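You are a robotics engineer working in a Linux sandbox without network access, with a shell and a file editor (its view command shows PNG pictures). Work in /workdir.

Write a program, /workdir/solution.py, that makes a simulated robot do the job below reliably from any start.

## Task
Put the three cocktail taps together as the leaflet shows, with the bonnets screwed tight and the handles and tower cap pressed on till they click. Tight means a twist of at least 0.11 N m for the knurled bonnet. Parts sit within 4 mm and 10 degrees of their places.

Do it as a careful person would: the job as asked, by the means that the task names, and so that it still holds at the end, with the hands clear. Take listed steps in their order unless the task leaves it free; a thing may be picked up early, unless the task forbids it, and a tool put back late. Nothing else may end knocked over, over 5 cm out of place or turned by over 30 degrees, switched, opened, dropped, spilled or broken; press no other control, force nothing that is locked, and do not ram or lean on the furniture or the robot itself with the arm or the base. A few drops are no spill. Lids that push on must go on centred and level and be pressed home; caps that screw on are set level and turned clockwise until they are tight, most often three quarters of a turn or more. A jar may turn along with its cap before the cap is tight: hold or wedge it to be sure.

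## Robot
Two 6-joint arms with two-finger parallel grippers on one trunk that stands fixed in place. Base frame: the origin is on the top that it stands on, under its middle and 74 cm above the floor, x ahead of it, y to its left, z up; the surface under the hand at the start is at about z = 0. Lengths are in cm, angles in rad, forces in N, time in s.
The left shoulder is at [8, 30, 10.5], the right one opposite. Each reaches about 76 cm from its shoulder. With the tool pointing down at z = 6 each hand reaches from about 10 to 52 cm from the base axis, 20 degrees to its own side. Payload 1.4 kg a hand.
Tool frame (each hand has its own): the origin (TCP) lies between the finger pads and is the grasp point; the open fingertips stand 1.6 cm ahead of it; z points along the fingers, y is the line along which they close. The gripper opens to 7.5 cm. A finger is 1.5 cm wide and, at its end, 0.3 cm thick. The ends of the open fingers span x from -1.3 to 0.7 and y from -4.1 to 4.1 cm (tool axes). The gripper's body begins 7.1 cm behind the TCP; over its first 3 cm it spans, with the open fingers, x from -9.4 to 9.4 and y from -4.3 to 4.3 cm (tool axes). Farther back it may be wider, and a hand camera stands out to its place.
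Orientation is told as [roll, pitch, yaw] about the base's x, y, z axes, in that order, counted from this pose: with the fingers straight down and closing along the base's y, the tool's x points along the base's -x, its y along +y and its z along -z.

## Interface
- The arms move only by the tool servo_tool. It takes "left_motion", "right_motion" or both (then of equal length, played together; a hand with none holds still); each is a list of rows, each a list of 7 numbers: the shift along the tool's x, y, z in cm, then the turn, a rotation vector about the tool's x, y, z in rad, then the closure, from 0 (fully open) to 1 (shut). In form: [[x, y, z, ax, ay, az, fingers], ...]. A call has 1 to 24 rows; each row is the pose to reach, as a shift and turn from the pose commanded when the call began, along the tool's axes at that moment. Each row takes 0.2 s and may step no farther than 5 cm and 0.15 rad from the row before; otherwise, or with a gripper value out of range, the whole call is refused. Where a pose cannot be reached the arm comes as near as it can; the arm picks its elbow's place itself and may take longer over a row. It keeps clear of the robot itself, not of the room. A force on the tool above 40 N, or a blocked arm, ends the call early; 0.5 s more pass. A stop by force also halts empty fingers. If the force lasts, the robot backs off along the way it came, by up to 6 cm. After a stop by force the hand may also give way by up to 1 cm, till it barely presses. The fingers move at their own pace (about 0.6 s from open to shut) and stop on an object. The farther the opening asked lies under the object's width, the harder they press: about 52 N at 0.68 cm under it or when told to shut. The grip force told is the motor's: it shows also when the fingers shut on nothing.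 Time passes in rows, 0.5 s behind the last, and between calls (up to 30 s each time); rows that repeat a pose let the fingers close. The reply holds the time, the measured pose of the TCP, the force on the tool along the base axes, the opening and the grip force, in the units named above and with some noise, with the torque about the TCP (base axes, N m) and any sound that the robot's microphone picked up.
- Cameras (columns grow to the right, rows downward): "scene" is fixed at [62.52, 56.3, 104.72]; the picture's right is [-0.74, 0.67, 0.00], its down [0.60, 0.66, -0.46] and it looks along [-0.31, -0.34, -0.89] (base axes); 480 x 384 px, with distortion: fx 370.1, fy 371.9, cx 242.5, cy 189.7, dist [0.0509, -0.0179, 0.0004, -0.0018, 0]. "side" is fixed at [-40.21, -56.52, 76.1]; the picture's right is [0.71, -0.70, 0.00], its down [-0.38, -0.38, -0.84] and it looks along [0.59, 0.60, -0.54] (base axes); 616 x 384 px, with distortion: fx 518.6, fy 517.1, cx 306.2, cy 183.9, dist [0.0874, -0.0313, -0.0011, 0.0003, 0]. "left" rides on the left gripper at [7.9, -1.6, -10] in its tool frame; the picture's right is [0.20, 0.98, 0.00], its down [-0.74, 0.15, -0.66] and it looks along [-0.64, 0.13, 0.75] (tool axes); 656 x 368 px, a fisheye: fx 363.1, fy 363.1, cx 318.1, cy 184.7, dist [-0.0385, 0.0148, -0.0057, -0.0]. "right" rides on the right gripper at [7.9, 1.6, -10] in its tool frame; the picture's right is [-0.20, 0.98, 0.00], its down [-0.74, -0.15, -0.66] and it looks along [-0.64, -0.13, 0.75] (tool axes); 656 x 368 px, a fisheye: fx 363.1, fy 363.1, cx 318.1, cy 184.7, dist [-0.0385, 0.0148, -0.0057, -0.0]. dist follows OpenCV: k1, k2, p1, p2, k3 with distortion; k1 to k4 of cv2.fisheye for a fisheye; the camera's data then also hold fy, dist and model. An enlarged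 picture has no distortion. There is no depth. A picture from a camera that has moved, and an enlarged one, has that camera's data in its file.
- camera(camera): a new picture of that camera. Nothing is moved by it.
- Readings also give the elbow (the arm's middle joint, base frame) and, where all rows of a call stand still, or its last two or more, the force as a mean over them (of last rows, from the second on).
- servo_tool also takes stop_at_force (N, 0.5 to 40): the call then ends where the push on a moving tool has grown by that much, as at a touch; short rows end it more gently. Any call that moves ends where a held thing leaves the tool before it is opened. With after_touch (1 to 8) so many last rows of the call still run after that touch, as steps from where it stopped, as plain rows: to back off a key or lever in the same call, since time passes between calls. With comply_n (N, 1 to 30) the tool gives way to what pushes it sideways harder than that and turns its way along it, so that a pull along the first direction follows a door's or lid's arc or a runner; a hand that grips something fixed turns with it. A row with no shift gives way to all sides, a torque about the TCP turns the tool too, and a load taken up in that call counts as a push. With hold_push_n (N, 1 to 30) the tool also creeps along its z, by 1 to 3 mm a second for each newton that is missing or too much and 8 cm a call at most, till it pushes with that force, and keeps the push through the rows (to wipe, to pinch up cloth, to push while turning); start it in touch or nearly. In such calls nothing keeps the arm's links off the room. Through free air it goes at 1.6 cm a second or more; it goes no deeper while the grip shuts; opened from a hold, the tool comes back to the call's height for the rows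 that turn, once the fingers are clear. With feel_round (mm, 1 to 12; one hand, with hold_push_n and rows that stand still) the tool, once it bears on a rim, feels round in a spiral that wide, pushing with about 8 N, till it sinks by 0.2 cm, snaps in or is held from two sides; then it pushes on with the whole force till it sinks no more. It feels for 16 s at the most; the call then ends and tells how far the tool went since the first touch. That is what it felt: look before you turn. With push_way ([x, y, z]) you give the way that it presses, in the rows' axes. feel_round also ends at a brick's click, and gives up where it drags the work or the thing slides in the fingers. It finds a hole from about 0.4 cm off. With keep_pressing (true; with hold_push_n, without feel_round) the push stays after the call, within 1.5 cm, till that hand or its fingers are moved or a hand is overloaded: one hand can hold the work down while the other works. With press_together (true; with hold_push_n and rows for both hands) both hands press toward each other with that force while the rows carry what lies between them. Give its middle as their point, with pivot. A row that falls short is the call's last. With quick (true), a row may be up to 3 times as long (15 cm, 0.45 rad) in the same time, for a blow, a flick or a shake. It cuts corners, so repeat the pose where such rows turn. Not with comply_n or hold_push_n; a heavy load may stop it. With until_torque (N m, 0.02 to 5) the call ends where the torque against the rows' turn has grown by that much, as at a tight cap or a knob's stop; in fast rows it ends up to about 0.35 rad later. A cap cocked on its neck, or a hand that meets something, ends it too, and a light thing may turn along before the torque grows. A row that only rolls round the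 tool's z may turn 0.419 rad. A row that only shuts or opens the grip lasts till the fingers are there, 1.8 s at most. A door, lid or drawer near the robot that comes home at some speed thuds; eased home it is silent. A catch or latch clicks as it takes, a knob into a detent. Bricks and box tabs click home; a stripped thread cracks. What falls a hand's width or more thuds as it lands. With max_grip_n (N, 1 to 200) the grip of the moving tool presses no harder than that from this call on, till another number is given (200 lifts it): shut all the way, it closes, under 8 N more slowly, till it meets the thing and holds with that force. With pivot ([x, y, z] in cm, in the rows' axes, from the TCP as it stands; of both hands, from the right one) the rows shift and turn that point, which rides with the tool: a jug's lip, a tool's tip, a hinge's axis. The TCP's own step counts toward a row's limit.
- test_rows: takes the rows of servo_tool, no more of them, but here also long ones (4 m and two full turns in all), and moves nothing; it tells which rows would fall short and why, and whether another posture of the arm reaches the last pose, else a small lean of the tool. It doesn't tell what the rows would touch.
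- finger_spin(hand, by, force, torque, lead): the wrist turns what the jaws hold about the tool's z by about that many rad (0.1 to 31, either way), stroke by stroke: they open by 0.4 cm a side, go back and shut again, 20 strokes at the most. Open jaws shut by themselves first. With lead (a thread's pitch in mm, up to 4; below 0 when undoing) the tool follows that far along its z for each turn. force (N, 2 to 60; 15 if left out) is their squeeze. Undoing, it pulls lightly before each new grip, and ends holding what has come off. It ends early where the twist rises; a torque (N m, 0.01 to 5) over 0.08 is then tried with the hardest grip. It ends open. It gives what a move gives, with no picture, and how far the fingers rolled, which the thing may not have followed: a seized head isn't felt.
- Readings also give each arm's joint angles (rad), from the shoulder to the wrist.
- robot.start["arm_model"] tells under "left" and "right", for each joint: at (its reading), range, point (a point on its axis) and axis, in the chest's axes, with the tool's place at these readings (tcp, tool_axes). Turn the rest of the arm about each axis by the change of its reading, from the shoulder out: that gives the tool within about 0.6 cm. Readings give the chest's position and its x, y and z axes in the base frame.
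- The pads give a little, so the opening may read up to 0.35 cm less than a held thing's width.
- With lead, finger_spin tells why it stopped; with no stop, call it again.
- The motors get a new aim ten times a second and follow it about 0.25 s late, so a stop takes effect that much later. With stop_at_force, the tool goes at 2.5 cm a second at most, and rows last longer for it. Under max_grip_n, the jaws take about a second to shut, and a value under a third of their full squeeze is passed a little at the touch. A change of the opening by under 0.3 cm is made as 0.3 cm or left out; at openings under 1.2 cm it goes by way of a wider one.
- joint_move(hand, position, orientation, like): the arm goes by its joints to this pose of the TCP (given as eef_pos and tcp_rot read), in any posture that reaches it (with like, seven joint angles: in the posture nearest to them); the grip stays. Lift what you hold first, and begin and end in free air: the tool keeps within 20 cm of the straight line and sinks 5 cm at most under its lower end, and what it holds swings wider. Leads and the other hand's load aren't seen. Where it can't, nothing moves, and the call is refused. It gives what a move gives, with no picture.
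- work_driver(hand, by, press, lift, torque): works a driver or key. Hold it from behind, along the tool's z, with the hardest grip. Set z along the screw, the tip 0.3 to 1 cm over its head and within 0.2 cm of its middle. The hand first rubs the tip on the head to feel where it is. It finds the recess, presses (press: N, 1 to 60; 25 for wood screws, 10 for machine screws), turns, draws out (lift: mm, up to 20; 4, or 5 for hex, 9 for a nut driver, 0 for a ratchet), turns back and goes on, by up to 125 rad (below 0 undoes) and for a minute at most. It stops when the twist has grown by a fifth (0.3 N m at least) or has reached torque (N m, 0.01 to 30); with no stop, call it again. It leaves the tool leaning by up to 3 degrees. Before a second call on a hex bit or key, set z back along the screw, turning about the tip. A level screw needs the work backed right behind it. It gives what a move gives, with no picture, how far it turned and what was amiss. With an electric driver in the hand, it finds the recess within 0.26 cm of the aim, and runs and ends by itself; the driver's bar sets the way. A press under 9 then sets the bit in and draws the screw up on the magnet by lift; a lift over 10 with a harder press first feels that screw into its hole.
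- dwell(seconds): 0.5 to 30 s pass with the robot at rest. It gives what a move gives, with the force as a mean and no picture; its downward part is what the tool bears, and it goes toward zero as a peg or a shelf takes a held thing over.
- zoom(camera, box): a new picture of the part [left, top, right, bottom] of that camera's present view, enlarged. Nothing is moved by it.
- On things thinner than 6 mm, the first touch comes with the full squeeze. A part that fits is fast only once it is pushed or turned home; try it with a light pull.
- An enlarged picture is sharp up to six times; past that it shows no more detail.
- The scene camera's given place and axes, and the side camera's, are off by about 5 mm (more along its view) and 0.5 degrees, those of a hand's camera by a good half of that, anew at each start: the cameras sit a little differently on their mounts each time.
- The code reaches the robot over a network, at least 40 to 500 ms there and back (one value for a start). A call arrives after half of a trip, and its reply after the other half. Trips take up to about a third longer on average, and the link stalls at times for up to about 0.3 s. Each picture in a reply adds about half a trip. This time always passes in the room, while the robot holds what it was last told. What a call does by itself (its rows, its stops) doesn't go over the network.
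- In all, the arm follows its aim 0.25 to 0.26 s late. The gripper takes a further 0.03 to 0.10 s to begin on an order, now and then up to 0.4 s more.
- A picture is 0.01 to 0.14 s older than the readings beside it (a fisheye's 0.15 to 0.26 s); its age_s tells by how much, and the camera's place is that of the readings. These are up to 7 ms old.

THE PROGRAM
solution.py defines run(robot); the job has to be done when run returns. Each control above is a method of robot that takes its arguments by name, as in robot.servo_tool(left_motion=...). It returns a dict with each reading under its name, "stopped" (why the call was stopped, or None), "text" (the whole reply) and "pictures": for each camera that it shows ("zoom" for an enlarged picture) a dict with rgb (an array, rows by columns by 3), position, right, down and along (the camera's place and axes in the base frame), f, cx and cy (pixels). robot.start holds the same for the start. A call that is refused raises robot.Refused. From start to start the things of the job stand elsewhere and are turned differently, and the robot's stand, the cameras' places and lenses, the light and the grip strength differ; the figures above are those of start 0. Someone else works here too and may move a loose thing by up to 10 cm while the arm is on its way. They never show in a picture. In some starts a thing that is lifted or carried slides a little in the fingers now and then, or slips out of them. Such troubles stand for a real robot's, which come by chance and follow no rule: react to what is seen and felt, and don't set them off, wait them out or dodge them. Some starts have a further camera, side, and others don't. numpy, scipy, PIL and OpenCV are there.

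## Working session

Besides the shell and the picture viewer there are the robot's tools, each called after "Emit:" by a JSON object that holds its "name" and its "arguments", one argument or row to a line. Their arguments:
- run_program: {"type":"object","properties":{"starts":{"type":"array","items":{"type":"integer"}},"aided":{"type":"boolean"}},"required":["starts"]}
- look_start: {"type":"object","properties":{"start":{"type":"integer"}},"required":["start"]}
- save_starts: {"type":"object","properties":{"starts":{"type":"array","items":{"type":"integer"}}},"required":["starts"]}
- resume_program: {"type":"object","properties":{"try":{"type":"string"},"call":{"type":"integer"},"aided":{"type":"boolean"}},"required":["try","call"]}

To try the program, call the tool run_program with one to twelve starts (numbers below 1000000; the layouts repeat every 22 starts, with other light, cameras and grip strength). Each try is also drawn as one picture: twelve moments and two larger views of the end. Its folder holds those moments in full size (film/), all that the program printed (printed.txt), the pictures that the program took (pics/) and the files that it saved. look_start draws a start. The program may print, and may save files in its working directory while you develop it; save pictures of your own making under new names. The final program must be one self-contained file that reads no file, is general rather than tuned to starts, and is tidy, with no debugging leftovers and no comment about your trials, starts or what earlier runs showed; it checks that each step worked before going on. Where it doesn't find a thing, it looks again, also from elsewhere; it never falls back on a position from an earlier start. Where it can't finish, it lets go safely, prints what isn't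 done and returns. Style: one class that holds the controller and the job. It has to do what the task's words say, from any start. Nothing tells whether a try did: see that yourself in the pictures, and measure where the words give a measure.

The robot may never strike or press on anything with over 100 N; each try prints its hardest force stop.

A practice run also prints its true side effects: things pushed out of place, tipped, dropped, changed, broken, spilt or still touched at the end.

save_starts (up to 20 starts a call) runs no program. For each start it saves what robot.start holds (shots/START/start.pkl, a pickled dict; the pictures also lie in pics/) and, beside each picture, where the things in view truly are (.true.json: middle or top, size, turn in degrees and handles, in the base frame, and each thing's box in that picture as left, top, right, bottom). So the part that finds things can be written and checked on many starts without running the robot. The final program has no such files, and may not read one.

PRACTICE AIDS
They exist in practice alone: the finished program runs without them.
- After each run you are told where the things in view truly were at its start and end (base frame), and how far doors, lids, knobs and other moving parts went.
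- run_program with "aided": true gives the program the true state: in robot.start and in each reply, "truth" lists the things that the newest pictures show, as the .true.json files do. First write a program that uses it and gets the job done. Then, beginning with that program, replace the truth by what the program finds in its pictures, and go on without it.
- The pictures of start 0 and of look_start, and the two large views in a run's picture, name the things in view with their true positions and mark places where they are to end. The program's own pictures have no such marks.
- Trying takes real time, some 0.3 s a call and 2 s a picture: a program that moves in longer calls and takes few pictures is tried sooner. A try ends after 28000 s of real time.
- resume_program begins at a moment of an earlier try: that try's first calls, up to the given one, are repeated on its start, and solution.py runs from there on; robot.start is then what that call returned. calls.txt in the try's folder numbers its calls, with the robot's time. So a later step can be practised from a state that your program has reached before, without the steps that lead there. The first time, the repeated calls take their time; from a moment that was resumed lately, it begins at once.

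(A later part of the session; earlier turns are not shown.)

```bash
cd /workdir; cat src/f_work.py
```

```text
    # ------------------------------------------------------------ planning

    def freedom(self, arm, poses, width, but, lifts):
        """Rates tool poses by the room about the arm, there and with the hand raised and drawn back."""
        q = self.joints_for(arm, np.array([shift(z=up) @ poses @ shift(z=-back) for up, back in lifts]))
        rating = np.full(len(poses), -9.0)
        ok = ((q > LIMITS[0] + 0.03) & (q < LIMITS[1] - 0.03)).all((0, 2))
        if ok.any():
            gap = self.clearance(arm, q[:, ok].reshape(-1, 6), width, but=but, finesse=12, alone=True)
            strain = np.square(2 * (q[0, ok] - LIMITS.mean(0)) / (LIMITS[1] - LIMITS[0])) @ [0.2, 0.2, 0.2, 0, 0.5, 0.4]
            gap = gap.reshape(len(lifts), -1).min(0)
            rating[ok] = np.where(gap > 0.3, 1 + np.minimum(gap, 2.5) - 0.5 * strain, gap - 0.3)
        return rating

    def grips(self, arm, thing, at, holds, setting=False):
        """For each hold, the rating and the pose of the best way to apply it to a thing at a pose."""
        part = PARTS[thing.kind]
        ats = alike(thing.kind, at) if thing.kind in ROUND else at[None]
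        aside = setting and part.aside and at[2, 3] > 0.3
        poses = np.array([ats @ shift(*(part.aside * hold.out + part.depth * Z) * bool(aside)) @ hold.pose
                          for hold in holds])
        openings, ratings = np.array([hold.opening for hold in holds]), np.zeros(poses.shape[:2])
        for opening in np.unique(openings):
            same = openings == opening
            ratings[same] = self.freedom(arm, np.vstack(poses[same]), opening, [thing],
                                         [(0, 0), (part.lift, 0), (2, 3)]).reshape(-1, len(ats))
        return ratings.max(1), poses[np.arange(len(holds)), ratings.argmax(1)]

    def ratings(self, thing, at, setting=False):
        return np.array([self.grips(arm, thing, at, PARTS[thing.kind].holds, setting)[0] for arm in self.arms])

    def clear_spots(self, thing):
        """Free places on the table where a thing can be stood."""
        others = [other for other in self.things if other is not thing]
        spots = apply(self.stand, [(x, y, 0) for x in (22, 32, 42) for y in range(-48, 49, 12)]) * [1, 1, 0]
        places = [shift(*spot) @ turn(2, a * DEG) for spot in spots
                  for a in ((0,) if is_round(thing.kind, np.eye(4)) else range(0, 360, 90))]
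        margin = np.vstack([HULLS[thing.kind] + 3 * way for way in (X, -X, Y, -Y, 0 * X)])
        return [place for place in places if (place[:2, 3] > TABLE[0] + 4).all()
                and not self.occupied(apply(place, margin), others).any()]

    def stations(self, thing):
        """Free places where a thing can be set down to be taken anew."""
        if thing.kind not in BADGES:
            return self.clear_spots(thing)
        return [place @ turn(2, a * DEG) for _, place in STEPS[3] for a in (0, 180)
                if all(other.lost or norm(other.pose[:3, 3] - place[:3, 3]) > 2 for other in self.things)]

    def plan(self, thing, goal):
        """The arm, the hold and the place for a thing's next move: its goal, or else a station on the way."""
        holds = PARTS[thing.kind].holds

        def worth(take, put):
            least = np.minimum(take, put)
            return np.where(least > 0, least + 0.1 * np.maximum(take, put) - [hold.cost for hold in holds], -99)

        def option(table, place, then=np.inf):
            table = table - 0.4 * abs(heading(inv(thing.pose) @ place)) * (thing.kind in FLAT)
            i, j = np.unravel_index(table.argmax(), table.shape)
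            return Record(value=min(table.max(), then), thing=thing, arm=self.arms[i], hold=holds[j], place=place,
                          final=then == np.inf)

        goals = alike(thing.kind, goal) if thing.kind in FLAT else [goal]
        take, puts = self.ratings(thing, thing.pose), [self.ratings(thing, place, True) for place in goals]
        options = [option(worth(take, put), place) for put, place in zip(puts, goals)]
        if max(option.value for option in options) < 1.2 and min(take.max(), np.max(puts)) > 0:
            for place in self.stations(thing):
                there = self.ratings(thing, place)
                options.append(option(worth(take, there) - 1.2, place, worth(there, np.max(puts, 0)).max() - 1.2))
        return max(options, key=lambda option: option.value)

    # ------------------------------------------------------------ taking things

    def on_tower(self, thing):
        return not thing.lost and (thing.kind == "tower" or thing.placed or thing.pose[2, 3] > 10)

    def reach_for(self, arm, thing, pose, opening):
        """Brings the open hand near a pose at a thing and looks at it. Gives the pose as it then should be."""
        hold = inv(thing.pose) @ pose
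        self.use(arm)
        self.open_to(arm, opening)
        arm.drift = np.eye(4)
        self.travel(arm, self.joints_for(arm, shift(z=2) @ pose @ shift(z=-3)))
        if self.on_tower(thing):
            self.sight_place(arm, pose[:3, 3])
            found = thing.placed or self.sight_on_tower(arm, thing)
        else:
            seen = self.inspect(arm, thing, 1.5, pose[:3, 3] if PARTS[thing.kind].aside else None, True)
            found, thing.pose = seen.sure, seen.pose if seen.sure else thing.pose
        if not found:
            thing.lost, thing.fell, thing.placed = True, thing.fell or self.on_tower(thing), False
            raise Setback("the %s is not where it was" % thing.kind)
        return thing.pose @ hold

    def fetch(self, arm, thing, hold):
        part = PARTS[thing.kind]
        pose = self.grips(arm, thing, thing.pose, [hold])[1][0]
        thing.pose = pose @ inv(hold.pose)
        pose = self.reach_for(arm, thing, pose, hold.opening)
        thing.lost = True
        self.approach(arm, pose, (1.8, 0.6, 0), 0.08)
        thing.grip, thing.hold = inv(self.tool(arm)) @ thing.pose, hold
        self.grasp(arm, hold.width, part.squeeze)
        arm.held, thing.lost, thing.placed = thing, False, False
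        if self.slide(arm, shift(z=part.lift) @ self.tool(arm), step=0.5, stop_at_force=22):
            arm.held, thing.lost, thing.fell = None, True, True
            raise Setback("the %s did not come up" % thing.kind)

    def approach(self, arm, pose, heights, tolerance):
        """Comes down on a pose in stages, each of which takes out what the joints' friction left over."""
        for height in heights:
            if self.slide(arm, shift(z=height) @ pose, step=0.5, stop_at_force=14):
                height = self.tool(arm)[2, 3] - pose[2, 3] + 0.2
                if height > heights[-1] + 0.9 and arm.held is None:
                    self.withdraw(arm)
                    raise Setback("something is in the %s hand's way" % arm.name)
                self.slide(arm, shift(z=height) @ pose)
                break
        pose = shift(z=height) @ pose
        for _ in range(3):
            off = (self.tool(arm) - pose)[:3, 3]
            if norm(off * [1, 1, 0.4]) < tolerance or norm(off) > 0.5:
                return
            self.slide(arm, shift(z=np.clip(off[2], -0.1, 0.1)) @ pose)

    def grasp(self, arm, width, squeeze):
        arm.squeeze = 0.0
        self.play(arm, [arm.read] * 3, max_grip_n=squeeze)
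        if not self.holds_width(arm, width):
            raise Setback("the fingers closed on %.1f cm, not on %.1f cm" % (self.reply[arm.name + "_width"], width))

    def holds_width(self, arm, width):
        return -min(0.45, width / 2) < self.reply[arm.name + "_width"] - width < 0.25

    # ------------------------------------------------------------ placing things

    def measure_grip(self, arm):
        """Finds from a picture how a small thing lies in the hand, where it may have slid down."""
        thing = arm.held
        lo, hi = BOUNDS[thing.kind]
        for _ in range(2):
            pose = self.pose_of(thing)
            view = self.look(arm, apply(pose, (lo + hi) / 2), norm(hi - lo) / 2 + 0.3, [thing])
            seen = track(SHAPES[thing.kind], [shift(z=-sunk) @ pose for sunk in np.arange(0, hi[2] / 3, 0.5)], view, 0.4,
                         [0.2, 0.1, 0.2, 0.03, 0.04, 0.02], inv(thing.grip) @ shift(z=1))
            if seen.match < 0.4:
                raise Setback("the %s does not show in the hand" % thing.kind)
            thing.grip = inv(self.tool(arm)) @ seen.pose
            if norm((seen.pose - pose)[:3, 3]) < 0.4:
                return

    def sight_place(self, arm, point, but=None):
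        """Takes out the arm's error near a point of the tower, from how its camera shows the tower there."""
        marks = self.things[:1] + [thing for thing in self.things[1:] if self.on_tower(thing) and thing is not but
                                   and thing is not arm.held and (thing.done if point[2] > 10 else thing.kind in FLAT)]
        view = self.look(arm, point, 10 if point[2] > 10 else 20, marks)
        seen = track(joined(*[(thing.pose, SHAPES[thing.kind]) for thing in marks]), [np.eye(4)], view, 0.8,
                     [0.3] * 3 + [0.012] * 3, shift(*point))
        if seen.match > 0.55:
            arm.drift = inv(seen.pose) @ arm.drift
        elif point[2] > 10:
            raise Setback("the tower does not show as it should")

    def sight_on_tower(self, arm, thing):
        """Finds just how a small thing sits on the tower. Gives whether it is about where it should be."""
        lo, hi = BOUNDS[thing.kind]
        middle = shift(*(lo + hi) / 2)
        view = self.look(arm, (thing.pose @ middle)[:3, 3], norm(hi - lo) / 2 + 2.5, [thing])
        seen = track(SHAPES[thing.kind], [shift(z=z) @ thing.pose for z in (0, -0.4, 0.4, 1)], view, 0.3,
                     [0.12, 0.12, 0.5, 0.04, 0.04, 0.01], middle, level=True)
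        if seen.match < PROOF[thing.kind][0] - 0.1:
            return False
        thing.pose = seen.pose
        return True

    def face(self, thing, before=None):
        """Brings the camera of a free hand to where it shows most of a thing, away from where a camera was before.
        Gives its arm."""
        points = apply(thing.pose, HULLS[thing.kind])
        points, solids, options = points[::1 + len(points) // 40], self.solids([thing]), []
        for arm in self.arms:
            own = moved(inv(arm.eye), fingers(7.5).solids)
            for q, eye in zip(*self.viewpoints(arm, points.mean(0), 20, 32, alone=True)):
                view = Record(pose=eye, f=363, middle=np.array([340, 170]), size=(680, 340), screens=solids + moved(eye, own))
                steep = min((eye[2, 3] - points[:, 2].mean()) / norm(eye[:3, 3] - points.mean(0)), 0.8)
                anew = 0 if before is None else min(norm(aimed(points.mean(0), before)[:3, 2]
                                                         - aimed(points.mean(0), eye[:3, 3])[:3, 2]), 0.5)
                options.append((shows(view, points).mean() + 0.7 * steep + anew + self.random.uniform(0, 0.05)
                                - norm((q - self.joints(arm)) * LEVERS) / 500, arm, q))
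        if not options:
            raise Setback("no hand's camera gets to face the %s" % thing.kind)
        _, arm, q = max(options, key=lambda option: option[0])
        self.go_and_look(arm, q)
        return arm

    def sight_long(self, thing, goal):
        """Finds how the tray or the grate lies: in its place, on the rim of that, or with one side on the rim."""
        arm, half, rim = self.face(thing), BOUNDS[thing.kind][1] - 0.5, PARTS[thing.kind].depth
        flat = levelled(thing.pose, goal[2, 3])
        poses = [flat] + [shift(z=rim) @ flat @ turn(2, a * DEG) for a in range(-12, 13, 3)]
        for out, a in product((X, -X, Y, -Y), (-3, 0, 3)):
            span = 2 * abs(out @ half) - max((flat[:3, 3] - goal[:3, 3]) @ flat[:3, :3] @ out, 0)
            poses.append(propped(thing.kind, flat @ turn(2, a * DEG), out, rim / span))
        self.sight_place(arm, goal[:3, 3], thing)
        seen = track(SHAPES[thing.kind], poses, self.look(arm, flat[:3, 3] + Z, 16, [thing]), 1.5,
                     [0.5, 0.5, 0.2, 0.015, 0.03, 0.04], shift(z=1.5), level=True)
        if seen.match < 0.6:
            thing.lost, thing.fell, thing.placed = True, True, False
            raise Setback("the %s does not show where it was put" % thing.kind)
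        thing.pose = seen.pose

    def put(self, arm, place):
        """Carries the held thing to a place, sets it there and lets go."""
        thing = arm.held
        part = PARTS[thing.kind]
        place = self.grips(arm, thing, place, [thing.hold], True)[1][0] @ inv(thing.hold.pose)
        pose = place @ inv(thing.grip)
        self.use(arm)
        self.travel(arm, self.joints_for(arm, shift(z=part.lift) @ pose))
        if place[2, 3] > 10:
            self.insert(arm, place)
        else:
            if not part.aside:
                self.measure_grip(arm)
            elif place[2, 3] > 0.3:
                self.sight_place(arm, pose[:3, 3])
            pose = place @ inv(thing.grip)
            self.approach(arm, pose, (1.5, 0.5, 0.25), 0.08)
            self.slide(arm, shift(z=-0.25) @ pose, step=0.25, stop_at_force=8)
        self.release(arm, place)

    def set_aside(self, arm):
        """Stands the held thing on a free spot of the table."""
        thing = arm.held
        hold = altered(thing.hold, pose=inv(thing.grip))
        pose = max((self.grips(arm, thing, place @ rest, [hold]) for place in self.clear_spots(thing)
                    for rest in RESTS[thing.kind]), key=lambda option: option[0][0])[1][0]
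        self.use(arm)
        self.travel(arm, self.joints_for(arm, shift(z=3) @ pose))
        self.slide(arm, shift(z=-0.3) @ pose, step=0.3, stop_at_force=10)
        self.release(arm, pose @ thing.grip)
        thing.lost = thing.fell = True

    def insert(self, arm, place):
        """Lowers the held thing into or onto its place. If it stays on a rim, it is tried a little nearer and farther."""
        thing = arm.held
        depth = PARTS[thing.kind].depth
        for farther in (0, 0.15, -0.15, 0.3, -0.3):
            self.measure_grip(arm)
            self.slide(arm, shift(z=depth + 0.8) @ place @ inv(thing.grip), step=0.4)
            self.sight_place(arm, place[:3, 3] + Z * depth)
            pose = place @ inv(thing.grip)
            pose = shift(*farther * pose[:2, 2] / norm(pose[:2, 2])) @ pose
            self.approach(arm, pose, (depth + 0.5, depth + 0.25), 0.06)
            self.lower(arm, pose)
            self.measure_grip(arm)
            off = (self.pose_of(thing) - place)[:3, 3]
            if norm(off[:2]) < 0.6 and off[2] < 0.55:
                return
            self.slide(arm, shift(*(self.tool(arm) - pose)[:2, 3], depth + 0.8) @ pose, step=0.4)
        raise Setback("the %s does not go in" % thing.kind)

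    def lower(self, arm, pose):
        """Lowers the held thing till it bears. Where that is too early, it feels round for the hole."""
        self.slide(arm, shift(z=-0.3) @ pose, step=0.25, stop_at_force=10)
        height = self.tool(arm)[2, 3] - pose[2, 3]
        if height > 0.45:
            k = np.linspace(0, 1, 23)
            spiral = 0.4 * np.minimum(k / 0.6, (1 - k) / 0.3).clip(0, 1) * np.exp(6j * np.pi * k)
            self.follow(arm, np.array([shift(p.real, p.imag, height - 0.5) @ pose for p in spiral]))
            self.slide(arm, shift(z=-0.3) @ pose, step=0.25, stop_at_force=10)

    def press_home(self, thing):
        """Presses on a thing's top with the shut fingers, harder and harder, till it clicks.
        The soft joints are aimed beyond their places by just so much that the push is straight down."""
        prod = self.prod(thing, Z * (BOUNDS[thing.kind][1, 2] - 0.5), -Z, 0, 75 if thing.kind == "handle" else 20)
        if prod.value < -9:
            raise Setback("no finger gets at the %s to press it" % thing.kind)
        arm = prod.arm
        pose = self.reach_for(arm, thing, prod.begin, 0)
        self.approach(arm, pose, (0, -0.4), 0.1)
        aim = slack = self.joints(arm)
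        give = (chain(aim)[6][2, 3] - chain(aim + 0.01 * np.eye(6))[6][:, 2, 3]) / STIFFNESS
        for force in range(0, 32, 4):
            height = self.tool(arm)[2, 3] - pose[2, 3]
            if self.clicked() or height < -1.3 - 0.1 * force:
                break
            last, aim = aim, aim + 4 * give + self.joints_for(arm, shift(z=height) @ pose) - self.joints(arm)
            if self.shift_aim(arm, last, aim):
                slack = aim
                break
        self.shift_aim(arm, aim, slack)
        self.withdraw(arm)
        if not self.clicked():
            raise Setback("the %s did not click" % thing.kind)

    def shift_aim(self, arm, old, new):
        """Moves the posture that the arm aims for, wherever it stands itself."""
        return self.play(arm, [*arm.read @ inv(chain(old)[6]) @ chain(spaced([old, new], 0.8))[6]])

    def clicked(self):
        return any("snap" in sound or "click" in sound for sound in self.sounds)

    def release(self, arm, pose):
        thing, arm.held = arm.held, None
        thing.pose, thing.fell = pose, False
        self.open_to(arm, thing.hold.opening)
        self.withdraw(arm)

    def withdraw(self, arm):
        self.slide(arm, shift(z=2) @ self.tool(arm) @ shift(z=-3))

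    # ------------------------------------------------------------ pushing the tray and the grate home

    def push_home(self, thing, goal):
        """Prods the tray or the grate till it sinks into its place. Where it lies beside that, it is lined up first."""
        part = PARTS[thing.kind]
        half = BOUNDS[thing.kind][1] - 0.5
        for _ in range(10):
            self.sight_long(thing, goal)
            goal = max(alike(thing.kind, goal), key=lambda M: M[:3, 0] @ thing.pose[:3, 0])
            error = untwist(inv(levelled(thing.pose, 0)) @ levelled(goal, 0))[[0, 1, 5]] * [1, 1, GYRATION]
            height, slopes = thing.pose[2, 3] - goal[2, 3], thing.pose[2, :2] * half[:2]
            if height + np.abs(slopes).sum() < 0.4 and norm(error[:2]) < 0.28:
                return
            lateral = error * (np.abs(error) < max(np.abs(error[:2]).max(), 1.5))
            if height - np.abs(slopes).sum() > 0.3 and norm(lateral) > 0.12:
                error = lateral
            error[:2] -= 0.3 * np.clip(2 * slopes / part.depth, -1, 1)
            self.nudge(thing, error)
        raise Setback("the %s does not settle in its place" % thing.kind)

    def nudge(self, thing, error):
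        """Pushes a flat thing at that of its faces which takes out most of an error (x, y, turn * GYRATION)."""
        faces = PARTS[thing.kind].faces
        effects = np.array([np.r_[way[:2], np.cross(spot, way)[2] / GYRATION] for spot, way in faces])
        gains = effects @ error / norm(effects, axis=1)
        best = Record(value=-99)
        for i in np.argsort(-gains):
            worth = 12 * gains[i] / gains.max()
            if gains[i] > 0.4 * gains.max() and worth + 3 > best.value:
                prod = self.prod(thing, *faces[i], effects[i] @ error)
                prod.value, prod.effect = prod.value + worth, effects[i] * gains[i] / norm(effects[i])
                best = max(best, prod, key=lambda prod: prod.value)
        if best.value < 0:
            raise Setback("no finger gets at the %s to push it" % thing.kind)
        arm = best.arm
        self.approach(arm, self.reach_for(arm, thing, best.begin, 0), (2.0, 0), 0.15)
        for _ in range(2):
            if self.slide(arm, best.end, step=0.3, stop_at_force=8):
                break
        self.slide(arm, shift(*-0.3 * best.way) @ self.tool(arm))
        self.withdraw(arm)
        thing.pose = thing.pose @ shift(*best.effect[:2]) @ turn(2, best.effect[2] / GYRATION)

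    def prod(self, thing, spot, way, far, best=15):
        """The best arm and tool poses, with about the best tilt, for the shut fingers to push a spot on a thing so far."""
        spot, way = apply(thing.pose, spot), levelled(thing.pose, 0)[:3, :3] @ way
        tilt, yaw, roll = np.mgrid[-20:90:10, 0:360:15, -30:31:15].reshape(3, -1)
        begin = pointing(tilt, yaw) @ turn(0, roll * DEG)
        skin = FINGERTIPS @ np.swapaxes(begin[:, :3, :3], 1, 2)
        lowest = skin[..., 2].min(1)
        ahead = np.where(skin[..., 2] < lowest[:, None] + 1.05, skin @ way, -9)
        first = ahead > ahead.max(1, keepdims=True) - 0.03
        touch = (skin * first[..., None]).sum(1) / first.sum(1)[:, None]
        begin[:, :3, 3] = spot - 0.6 * way - np.c_[touch[:, :2], lowest]
        end = shift(*(0.6 + far) * way) @ begin
        free = np.array([np.minimum(self.freedom(arm, begin, 0, [], [(0, 0), (2.5, 0), (2, 3)]),
                                    self.freedom(arm, end, 0, [thing], [(0, 0), (2, 3)])) for arm in self.arms])
        value = np.where(free > 0, free - (touch[:, 2] - lowest) - (np.abs(tilt - best) + np.abs(roll)) / 60, -99)
        i, j = np.unravel_index(value.argmax(), value.shape)
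        return Record(value=value.max(), arm=self.arms[i], begin=begin[j], end=end[j], way=way)

    # ------------------------------------------------------------ screwing

    def choose_stroke(self, thing):
        """The arm, the hold and the tool poses, a step apart, of a long clockwise stroke on a thing."""
        options = []
        for arm, hold in product(self.arms, PARTS[thing.kind].holds):
            poses = shift(*thing.pose[:3, 3]) @ turn(2, -np.arange(-24, 48) * STROKE_STEP) @ hold.pose
            free = self.freedom(arm, poses, hold.opening, [thing], [(0, 0), (-THREAD, 0), (2, 3)]) > 1.6
            ends = np.flatnonzero(np.diff(np.r_[False, free, False])).reshape(-1, 2)
            options += [(min(b - a, 21) - 4 * hold.cost + (b - a) / 10, arm, hold, poses[a:b])
                        for a, b in ends if b - a > 4]
        if not options:
            raise Setback("no arm can turn the %s" % thing.kind)
        _, arm, hold, poses = max(options, key=lambda option: option[0])
        spare = max(len(poses) - 21, 0) // 2
        return arm, hold, poses[spare:spare + 21]

    def follow(self, arm, poses, **options):
        """Moves the tool through poses in the world, once the fingers are where they should be."""
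        return self.play(arm, [arm.read, *chain(self.joints_for(arm, poses))[6]], **options)

    def stroke(self, arm, poses, axis):
        """Turns the gripped bonnet through these tool poses. Gives how many it got through, and whether it is tight."""
        stop = self.follow(arm, poses[[*range(1, len(poses)), -1]], hold_push_n=3, until_torque=0.15,
                           push_way=[*map(float, -self.tool(arm)[2, :3])])
        steps = norm(untwist(inv(poses) @ self.tool(arm))[:, 3:], axis=1).argmin()
        if "torque" not in str(stop) or steps > len(poses) - 3:
            return steps, False
        self.follow(arm, axis @ turn(2, -np.array([3, 6, 9, 12, 12]) * DEG) @ inv(axis) @ self.tool(arm))
        return steps, True

    def screw(self, thing, goal):
        """Turns a bonnet down till two strokes running find it tight. The light grip slips before the thread can strip."""
        arm, hold, poses = self.choose_stroke(thing)
        self.reach_for(arm, thing, poses[0], hold.opening)
        self.approach(arm, poses[0], (1.5, 0), 0.1)
        turned = firm = 0
        while firm < 2 and turned < 5 * 360 * DEG:
            self.grasp(arm, hold.width, 25)
            steps, tight = self.stroke(arm, poses, shift(*goal[:3, 3]))
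            firm = tight * (1 + firm * (steps < 3))
            turned += STROKE_STEP * max(steps, 2)
            poses = shift(z=-THREAD * steps * STROKE_STEP / (3.3 * 360 * DEG)) @ poses
            arm.width, arm.squeeze = hold.opening, None
            self.follow(arm, poses[[*range(steps - 1, -1, -1), 0, 0]])
            self.approach(arm, poses[0], (0,), 0.15)
        self.withdraw(arm)
        thing.pose = shift(z=-THREAD) @ goal
        self.sight_place(arm, goal[:3, 3])
        if firm < 2 or not self.sight_on_tower(arm, thing) or thing.pose[2, 3] > goal[2, 3] - THREAD / 2:
            raise Setback("the bonnet did not go down tight")
```

```bash
cd /workdir; cat src/g_job.py devrun.py build.py lg.sh ed.py
```

```text
    # ------------------------------------------------------------ the job

    def next_move(self, kind, goal):
        """The best move toward a goal of the piece in work, or else of any loose thing of a kind."""
        things = [self.piece] if self.piece else [thing for thing in self.things if thing.kind == kind and not thing.done]
        return max((self.plan(thing, goal) for thing in things if not thing.lost), key=lambda move: move.value,
                   default=Record(value=-99))

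    def best_order(self, step):
        """The order of a step's parts in which they are least in each other's way."""
        options = []
        for order in permutations(step):
            before, values = [dict(vars(thing)) for thing in self.things], []
            for kind, goal in order:
                move = self.next_move(kind, goal)
                values.append(move.value)
                if move.value > -9:
                    move.thing.pose, move.thing.done = goal, True
            for thing, state in zip(self.things, before):
                vars(thing).update(state)
            options.append((min(values) + 0.2 * sum(values), order))
            if min(values) > 2:
                break
        return max(options, key=lambda option: option[0])[1]

    def bring(self, kind, goal):
        """Carries a thing of a kind to its goal, by way of stations where it has to be taken anew."""
        for _ in range(4):
            if self.piece and self.piece.placed:
                return
            if not any(arm.held for arm in self.arms):
                move = self.next_move(kind, goal)
                if move.value < -9:
                    raise Setback("no arm can carry the %s to its place" % kind)
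                self.piece, self.piece.move = move.thing, move
                self.fetch(move.arm, move.thing, move.hold)
            self.sounds, move = [], self.piece.move
            self.put(move.arm, move.place)
            self.piece.placed = move.final
        raise Setback("the %s does not get to its place" % kind)

    def check_seat(self, thing, goal):
        """Makes sure that a small thing sits in its place."""
        for arm in [arm for arm in self.arms if norm((self.tool(arm) - goal)[:3, 3]) < 15] + [None]:
            arm = arm or self.face(thing)
            self.sight_place(arm, goal[:3, 3] + Z * PARTS[thing.kind].depth)
            if self.sight_on_tower(arm, thing):
                break
        else:
            thing.lost, thing.fell, thing.placed = True, True, False
            raise Setback("the %s does not show in its place" % thing.kind)
        if thing.pose[2, 3] > goal[2, 3] + 0.7 or thing.pose[2, 2] < np.cos(12 * DEG):
            thing.placed = False
            raise Setback("the %s has not sunk into its place" % thing.kind)
        thing.pose = goal

    def fasten(self, thing, goal):
        part = PARTS[thing.kind]
        if part.aside:
            self.push_home(thing, goal)
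        else:
            self.check_seat(thing, goal)
            if thing.kind == "bonnet":
                self.screw(thing, goal)
            if part.click and not self.clicked():
                self.press_home(thing)
            thing.pose = shift(z=-THREAD * (thing.kind == "bonnet")) @ goal
        thing.done = True

    def recover(self, kind, regrip):
        """After a setback: frees the empty hands, and finds what is missing."""
        self.unseen = [S for S in self.unseen if S[2, 3] > 10]
        for arm in self.arms:
            if arm.held is None and arm.squeeze is not None:
                self.open_to(arm, max(arm.width, self.reply[arm.name + "_width"] + 1))
                self.withdraw(arm)
            elif arm.held and regrip:
                self.set_aside(arm)
        for thing in self.missing([kind]):
            if thing.lost:
                self.find_again(thing)

    def mount(self, kind, goal):
        """Brings a thing of a kind to its goal and makes it fast there."""
        if kind == "grate":
            goal = levelled(next(thing.pose for thing in self.things if thing.kind == "tray"), goal[2, 3])
        for attempt in range(9):
            try:
                self.recover(kind, attempt % 3 == 2)
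                self.bring(kind, goal)
                self.fasten(self.piece, goal)
                self.piece = None
                return
            except Setback as setback:
                self.report(setback)
        raise Setback("the %s could not be mounted" % kind)

    def report(self, setback):
        print("Setback:", setback)

    def get_ready(self):
        for arm in self.arms:
            q, goal = self.joints(arm), self.parking(arm)
            self.swing(arm, [q, np.r_[q[0], goal[1:]], goal])
        self.find_tower()
        self.survey()

import pickle,time,traceback
np.set_printoptions(suppress=True,precision=2,linewidth=200)
class Proxy:
    def __init__(s,r): s.r=r; s.start=r.start; s.Refused=r.Refused; s.log=[]; s.n=0
    def __getattr__(s,name):
        def f(**kw):
            r=getattr(s.r,name)(**kw); s.n+=1
            s.log.append((s.n,name,kw,{k:v for k,v in r.items() if k!='pictures'})); return r
        return f
_fit=fit; FITS=[]
def fit(s,M,views,*a,**k):
    r=_fit(s,M,views,*a,**k)
    FITS.append(dict(n=getattr(views[0],'n',None),s=s,M0=M,M=r.pose,match=r.match,count=r.count,C=views[0].pose.copy(),screens=views[0].screens,who=sys._getframe(1).f_code.co_name)); return r
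_track=track
def track(s,poses,view,*a,**k):
    n=len(FITS); r=_track(s,poses,view,*a,**k); del FITS[n:]; who=sys._getframe(1).f_code.co_name
    FITS.append(dict(n=getattr(view,'n',None),s=s,M0=poses[0],M=r.pose,match=r.match,count=r.count,C=view.pose.copy(),screens=view.screens,who=who))
    M0=poses[0]@a[2]; M=r.pose@a[2]
    if DEV and who!='inspect': DEV[0].say(who,'match',r.match,r.count,'moved mm',((M[:3,3]-M0[:3,3])*10).round(1),'deg',(untwist(M@inv(M0))[3:]/DEG).round(1))
    return r
import sys
DEV=[]; STATE=None
class Dev(TapAssembly):
    def __init__(s,robot):
        s.px=Proxy(robot); s.out=open('log.txt','w'); s.snaps=[]; s.t0=time.time()
        if STATE:
            import glob
            f=glob.glob('/workdir/runs/%03d_*/state_%d.pkl'%STATE)[0]
            vars(s).update(pickle.load(open(f,'rb'))); s.robot=s.px; s.px.n=STATE[1]; s.call('dwell',seconds=.5)
        else: super().__init__(s.px)
    def truth(s,name):
        T=[t for t in next(e[3]['truth'] for e in s.px.log[::-1] if e[3].get('truth')) if name in t['name']]
        return [(s.stand@shift(*t['centre'][:2],t['foot_top_z'][0])@turn(2,(t['yaw']+90)*DEG),t) for t in T]
    def call(s,name,**kw):
        r=super().call(name,**kw)
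        if name!='zoom':
            r['text']=r['text'].replace('the force on the tool changed by as much as was asked','FORCE').replace("; the commanded pose now lies on the row's line, as far along as the tool got",'')
            x=[l for l in r['text'].split('\n') if not l.startswith(('left_','right_','chest','t:','head','stops so')) and 'joints allow' not in l]
            if x: s.say('   >',{k:v for k,v in kw.items() if 'motion' not in k and k!='push_way'},x)
        return r
    def off(s,arm,pose,tag=''):
        T=s.tool(arm); s.say(tag,'off mm',((T[:3,3]-pose[:3,3])*10).round(1),'deg',(untwist(T@inv(pose))[3:]/DEG).round(1),'F',s.reply[arm.name+'_wrist_force'],'T',s.reply[arm.name+'_ft_torque'],'w',s.reply[arm.name+'_width'],s.reply[arm.name+'_gripper_force'])
    def approach(s,arm,pose,heights,tolerance):
        super().approach(arm,pose,heights,tolerance)
        if len(heights)>1: s.off(arm,shift(z=heights[-1])@pose,'approach')
    def say(s,*a):
        print(f"[{s.px.n} {s.reply['t']:.0f}s]",*[np.round(x,2) if isinstance(x,(float,np.floating)) else x for x in a],file=s.out); s.out.flush()
    def snap(s,arm,point,half):
        v=super().snap(arm,point,half); v.n=s.px.n
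        s.snaps.append(dict(n=v.n,hand=arm.name,joints=v.joints,eye=arm.eye,flaws=arm.flaws,stand=s.stand,held=arm.held and (arm.held.kind,arm.held.grip))); return v
    def zoom(s,*a):
        v=super().zoom(*a); v.n=s.px.n; return v
    def inspect(s,camera,thing,*a):
        r=super().inspect(camera,thing,*a); s.say('INSPECT',thing.kind,camera.name,'sure' if r.sure else 'no','match',r.match,'paint',r.paint,'share',r.share,'n',r.count,'at',r.pose[:3,3],heading(r.pose)/DEG,'tilt',np.arccos(r.pose[2,2])/DEG); return r
    def tr(s,thing):
        T=next((e[3]['truth'] for e in s.px.log[::-1] if e[3].get('truth')),[]); p=apply(inv(s.stand)@s.pose_of(thing),BOUNDS[thing.kind].mean(0))
        T=[t for t in T if NAMES[next(k for k in NAMES if k in t['name'])]==thing.kind]
        if T: t=min(T,key=lambda t:norm(t['centre']-p)); return 'true',t['centre'],t['foot_top_z'],t['yaw'],t['tilt']
        return ('?',)
    def fetch(s,arm,thing,hold):
        s.say('fetch',thing.kind,arm.name,'tilt',np.arccos(-hold.pose[2,2])/DEG,'w',hold.width,hold.out); super().fetch(arm,thing,hold); s.off(arm,s.tool(arm),'lifted')
    def release(s,arm,pose):
        t=arm.held; s.off(arm,pose@inv(t.grip),'release'); s.say('   ',*s.tr(t)); super().release(arm,pose)
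    def press_home(s,thing):
        s.pressing=thing
        try: super().press_home(thing)
        finally: s.pressing=None; s.say('pressed',*s.tr(thing))
    def slide(s,arm,goal,*a,**k):
        r=super().slide(arm,goal,*a,**k)
        if k.get('stop_at_force',99)<=10 and arm.held: s.off(arm,goal,'  low'); s.say('       ',*s.tr(arm.held))
        return r
    def shift_aim(s,arm,old,new):
        r=super().shift_aim(arm,old,new); s.say('   push',s.tool(arm)[:3,3],s.tool(arm)[:3,2],s.reply[arm.name+'_wrist_force'],*s.tr(s.pressing)); return r
    def sight_place(s,arm,*a):
        super().sight_place(arm,*a)
        if arm.held and arm.held.kind not in FLAT: s.say('CROSS',arm.held.kind,arm.name,'hand',apply(inv(s.stand)@s.pose_of(arm.held),BOUNDS[arm.held.kind].mean(0)),'z',s.tool(arm)[:2,2],*s.tr(arm.held))
    def stroke(s,arm,poses,axis):
        r=super().stroke(arm,poses,axis); s.say('   stroke',len(poses),r,s.reply[arm.name+'_ft_torque'],*s.tr(Record(kind='bonnet',pose=shift(*s.tool(arm)[:3,3])))); return r
    def reach_for(s,arm,thing,pose,opening):
        if opening==0: s.say('  prod',arm.name,apply(pose,1.5*Z),'z',pose[:3,2])
        return super().reach_for(arm,thing,pose,opening)
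    def route(s,arm,a,b):
        t=time.time(); p=super().route(arm,a,b); L=norm(np.diff(p,axis=0)*LEVERS,axis=1).sum(); D=norm((b-a)*LEVERS)
        if arm.held:
            P=s.frames(arm,spaced(p,3))[6]@arm.held.grip; s.say('carry',arm.held.kind,round(D),round(L),'top',P[:,2,3].max(),'tilt',np.arccos(P[:,2,2].min())/DEG,'cpu',round(time.time()-t,1))
        elif L>D+50 or time.time()-t>8: s.say('detour',arm.name,round(D),round(L),len(p),round(time.time()-t,1))
        return p
    def nudge(s,thing,goal):
        a=thing.pose.copy(); s.say('nudge',goal); super().nudge(thing,goal); s.say('nudged',(thing.pose-a)[:3,3],heading(inv(a)@thing.pose)/DEG)
    def sight_long(s,thing,goal):
        super().sight_long(thing,goal); s.say('SEEN',thing.kind,thing.pose[:3,3],'up',thing.pose[:2,2]/DEG,'yaw',heading(thing.pose)/DEG,*s.tr(thing))
    def sight_on_tower(s,arm,thing):
        r=super().sight_on_tower(arm,thing); s.say('SEEN',thing.kind,r,thing.pose[:3,3],(untwist(thing.pose)[3:]/DEG).round(1),'tilt',np.arccos(thing.pose[2,2])/DEG,*s.tr(thing)); return r
    def scan(s,view,thing,count):
        r=super().scan(view,thing,count); s.say('SCAN' if thing.fell else 'scan',view.n,view.camera.name,thing.kind,len(r)); return r
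    def report(s,e):
        s.say('SETBACK',e,*(s.tr(s.piece) if s.piece else ())); print(s.px.n,e); s.checkpoint('setback')
    def learn(s,arm,view,seen,truly,doubt):
        super().learn(arm,view,seen,truly,doubt); s.say('learn',arm.name,seen.match,untwist(inv(truly)@seen.pose)*np.r_[1,1,1,[1/DEG]*3])
    def dump(s):
        arms=[{k:v for k,v in vars(a).items() if k!='lens'} for a in s.arms]
        pickle.dump(dict(log=s.px.log,fits=FITS,snaps=s.snaps,arms=arms,stand=s.stand,things=s.things),open('log.pkl','wb'))
    def checkpoint(s,tag):
        st={k:v for k,v in vars(s).items() if k not in('robot','px','out','snaps','t0','reply')}
        pickle.dump(st,open(f'state_{s.px.n}.pkl','wb')); s.say('checkpoint',tag,round(time.time()-s.t0))
def run(robot):
    d=Dev(robot); DEV.append(d)
    try: experiment(d)
    except Exception: d.say(traceback.format_exc()); print(traceback.format_exc()[-600:])
    d.dump(); print('calls',d.px.n,'real',round(time.time()-d.t0))
NAMES={'drip tray':'tray','drip grate':'grate','negroni':'red','spritz':'orange','mojito':'green','lever':'lever','bush':'bush','bonnet':'bonnet','handle':'handle','cap':'cap'}
def tower_truth(d,zmin=15):
    T=next(e[3]['truth'] for e in d.px.log[::-1] if e[3].get('truth'))
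    d.say('TRUTH',[(t['name'].split()[-1],t['centre'],t['foot_top_z'],t['yaw'],t['tilt']) for t in T if t['centre'][2]>zmin])
def pick_of(d,kind,i=0): return [t for t in d.things if t.kind==kind and t.pose[2,3]<10][i]
def carry(d,thing,goal):
    arm,hold=d.choose_grip(thing,goal); d.say(thing.kind,arm.name,np.arccos(-hold[2,2])/DEG)
    d.fetch(arm,thing,hold); d.off(arm,d.tool(arm),'lifted'); d.checkpoint('held')
    pose=d.hover(arm,goal); d.checkpoint('over'); return arm,pose
import sys,re,json,glob
par=json.load(open('/workdir/params.json'))
src=''.join(open(f).read() for f in sorted(glob.glob('/workdir/src/*.py')))
src=re.sub(r'\$(\w+)',lambda m:repr(round(float(par[m.group(1)]),2)),src)
for f in sys.argv[1:]: src+='\n'+open('/workdir/'+f).read()
open('/workdir/solution.py','w').write(src); compile(src,'solution.py','exec'); print(src.count('\n'),'lines')
#!/bin/bash
# lg.sh RUNDIRPATTERN [from-call] [to-call]
for d in runs/$1*; do echo "=== $d"; grep -v "INSPECT.*\(scene\|side\)\|scan \|learn " $d/log.txt | awk -v a=${2:-0} -v b=${3:-99999} '{ if (match($0,/^\[[0-9]+ /)) n=substr($0,2,RLENGTH-2)+0; if (n>=a && n<=b) print }' | sed 's/  */ /g; s/\[ /[/g' | cut -c1-${W:-200}; done
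def sub(f,*pairs):
    f='/workdir/'+f; s=open(f).read()
    for a,b in pairs:
        assert s.count(a)==1,(a,s.count(a)); s=s.replace(a,b)
    open(f,'w').write(s)
def swap(f,start,end,new):
    f='/workdir/'+f; s=open(f).read(); assert s.count(start)==1,(start,s.count(start)); i=s.index(start); j=s.index(end,i+len(start)) if end else len(s)
    open(f,'w').write(s[:i]+new+s[j:])
```

Emit:
{"name": "run_program", "arguments": {
  "starts": [3,5],
  "aided": true
}}

```text
start 3: the program ran to its end; ended at 1487 s after 761 calls; force stops 0; side effects: none; picture: runs/032_start3/film.png
truly, at the start (base frame, cm): drip tray middle [24.0, 41.8, 1.1], turned -101.0 degrees; drip grate middle [40.0, 42.8, 1.6], turned -82.0 degrees; negroni badge middle [36.8, -23.3, 4.7], turned -95.0 degrees; valve lever middle [32.2, -15.9, 2.8], turned -95.0 degrees; nylon bush middle [15.0, 5.7, 0.5], turned -51.0 degrees; spritz badge middle [36.2, -30.3, 4.7], turned -95.0 degrees; valve lever middle [31.6, -22.9, 2.8], turned -95.0 degrees; nylon bush middle [21.3, -16.3, 0.5], turned -80.0 degrees; mojito badge middle [37.4, -16.3, 4.7], turned -95.0 degrees; valve lever middle [31.1, -29.9, 2.8], turned -95.0 degrees; nylon bush middle [24.8, -28.6, 0.5], turned -57.0 degrees; tower cap middle [48.0, 25.4, 1.5], turned -95.0 degrees; knurled bonnet middle [34.0, -9.0, 1.1], turned -98.0 degrees; tap handle middle [42.6, -16.8, 5.5], turned -95.0 degrees; knurled bonnet middle [14.7, -14.8, 1.1], turned -55.0 degrees; tap handle middle [42.0, -23.7, 5.5], turned -95.0 degrees
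truly, at the end (base frame, cm): drip tray middle [27.4, 10.5, 1.7], turned 90.0 degrees; drip grate middle [27.5, 10.6, 2.6], turned -90.0 degrees; negroni badge middle [34.7, 18.3, 21.9], turned -90.0 degrees; valve lever middle [29.3, 18.3, 20.1], turned -61.0 degrees; nylon bush middle [29.3, 10.4, 19.9], turned -69.0 degrees; spritz badge middle [34.5, 10.5, 21.9], turned -89.0 degrees; valve lever middle [29.3, 10.5, 20.1], turned -28.0 degrees; mojito badge middle [34.5, 2.7, 21.9], turned -90.0 degrees; valve lever middle [29.3, 2.7, 20.1], turned -30.0 degrees; nylon bush middle [29.3, 2.7, 19.9], turned 31.0 degrees; tower cap middle [39.3, 10.5, 20.5], turned -114.0 degrees; knurled bonnet middle [29.3, 18.3, 19.7], turned -108.0 degrees; tap handle middle [29.3, 18.3, 25.0], turned -90.0 degrees; knurled bonnet middle [29.3, 10.5, 19.7], turned -129.0 degrees; tap handle middle [41.9, -23.7, 5.5], turned -94.0 degrees; knurled bonnet middle [11.3, -21.8, 1.1], turned -104.0 degrees
113 the grate is not where it was
692 the bonnet is not where it was
693 the left arm stopped on its way: left hand out of reach, approached as far as the arm can
718 something is in the left hand's way
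726 something is in the left hand's way
734 something is in the left hand's way
739 the left arm stopped on its way: left hand out of reach, approached as far as the arm can
743 something is in the left hand's way
753 something is in the left hand's way
761 something is in the left hand's way
Traceback (most recent call last):
  File "solution.py", line 1924, in run
    try: experiment(d)
         ~~~~~~~~~~^^^
  File "solution.py", line 1942, in experiment
    d.say('STEP',kind,goal[:3,3]); d.mount(kind,goal); d.checkpoint('done '+kind)
                                   ~~~~~~~^^^^^^^^^^^
  File "solution.py", line 1804, in mount
    raise Setback("the %s could not be mounted" % kind)
<run_path>.Setback: the bonnet could not be mounted

calls 761 real 1458

start 5: the program ran to its end; ended at 576 s after 243 calls; force stops 0; side effects: none; picture: runs/032_start5/film.png
truly, at the start (base frame, cm): drip tray middle [23.3, 41.3, 1.1], turned -73.0 degrees; drip grate middle [38.5, 38.5, 1.6], turned -90.0 degrees; negroni badge middle [43.2, -21.4, 4.7], turned -99.0 degrees; valve lever middle [39.1, -13.7, 2.8], turned -99.0 degrees; nylon bush middle [26.3, -7.2, 0.5], turned -119.0 degrees; spritz badge middle [42.1, -28.4, 4.7], turned -99.0 degrees; valve lever middle [38.0, -20.7, 2.8], turned -99.0 degrees; nylon bush middle [19.8, -16.5, 0.5], turned -87.0 degrees; mojito badge middle [44.2, -14.5, 4.7], turned -99.0 degrees; valve lever middle [37.0, -27.6, 2.8], turned -99.0 degrees; nylon bush middle [16.9, -20.3, 0.5], turned -124.0 degrees; tower cap middle [47.0, 30.5, 1.5], turned -90.0 degrees; knurled bonnet middle [30.2, -18.3, 1.1], turned -77.0 degrees; tap handle middle [49.4, -15.3, 5.5], turned -99.0 degrees; knurled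 bonnet middle [12.2, -14.1, 1.1], turned -83.0 degrees; tap handle middle [48.3, -22.2, 5.5], turned -99.0 degrees
truly, at the end (base frame, cm): drip tray middle [27.4, 10.4, 1.7], turned -90.0 degrees; drip grate middle [27.4, 10.5, 2.6], turned -90.0 degrees; negroni badge middle [27.6, 9.8, 3.0], turned 154.0 degrees; valve lever middle [39.1, -13.7, 2.8], turned -99.0 degrees; nylon bush middle [26.3, -7.2, 0.5], turned -119.0 degrees; spritz badge middle [42.1, -28.4, 4.7], turned -99.0 degrees; valve lever middle [38.0, -20.6, 2.8], turned -99.0 degrees; nylon bush middle [19.8, -16.5, 0.5], turned -87.0 degrees; mojito badge middle [44.3, -14.5, 4.7], turned -99.0 degrees; valve lever middle [37.0, -27.6, 2.8], turned -99.0 degrees; nylon bush middle [16.9, -20.3, 0.5], turned -124.0 degrees; tower cap middle [39.3, 10.5, 20.5], turned -120.0 degrees; knurled bonnet middle [30.2, -18.3, 1.1], turned -77.0 degrees; tap handle middle [49.4, -15.3, 5.5], turned -99.0 degrees; knurled bonnet middle [12.2, -14.1, 1.1], turned -83.0 degrees; tap handle middle [48.3, -22.2, 5.5], turned -99.0 degrees
230 the red slipped out of the fingers
243 no arm can carry the red to its place
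243 no arm can carry the red to its place
243 no arm can carry the red to its place
243 no arm can carry the red to its place
243 no arm can carry the red to its place
243 no arm can carry the red to its place
243 no arm can carry the red to its place
243 no arm can carry the red to its place
Traceback (most recent call last):
  File "solution.py", line 1924, in run
    try: experiment(d)
         ~~~~~~~~~~^^^
  File "solution.py", line 1942, in experiment
    d.say('STEP',kind,goal[:3,3]); d.mount(kind,goal); d.checkpoint('done '+kind)
                                   ~~~~~~~^^^^^^^^^^^
  File "solution.py", line 1804, in mount
    raise Setback("the %s could not be mounted" % kind)
<run_path>.Setback: the red could not be mounted

calls 243 real 616
```

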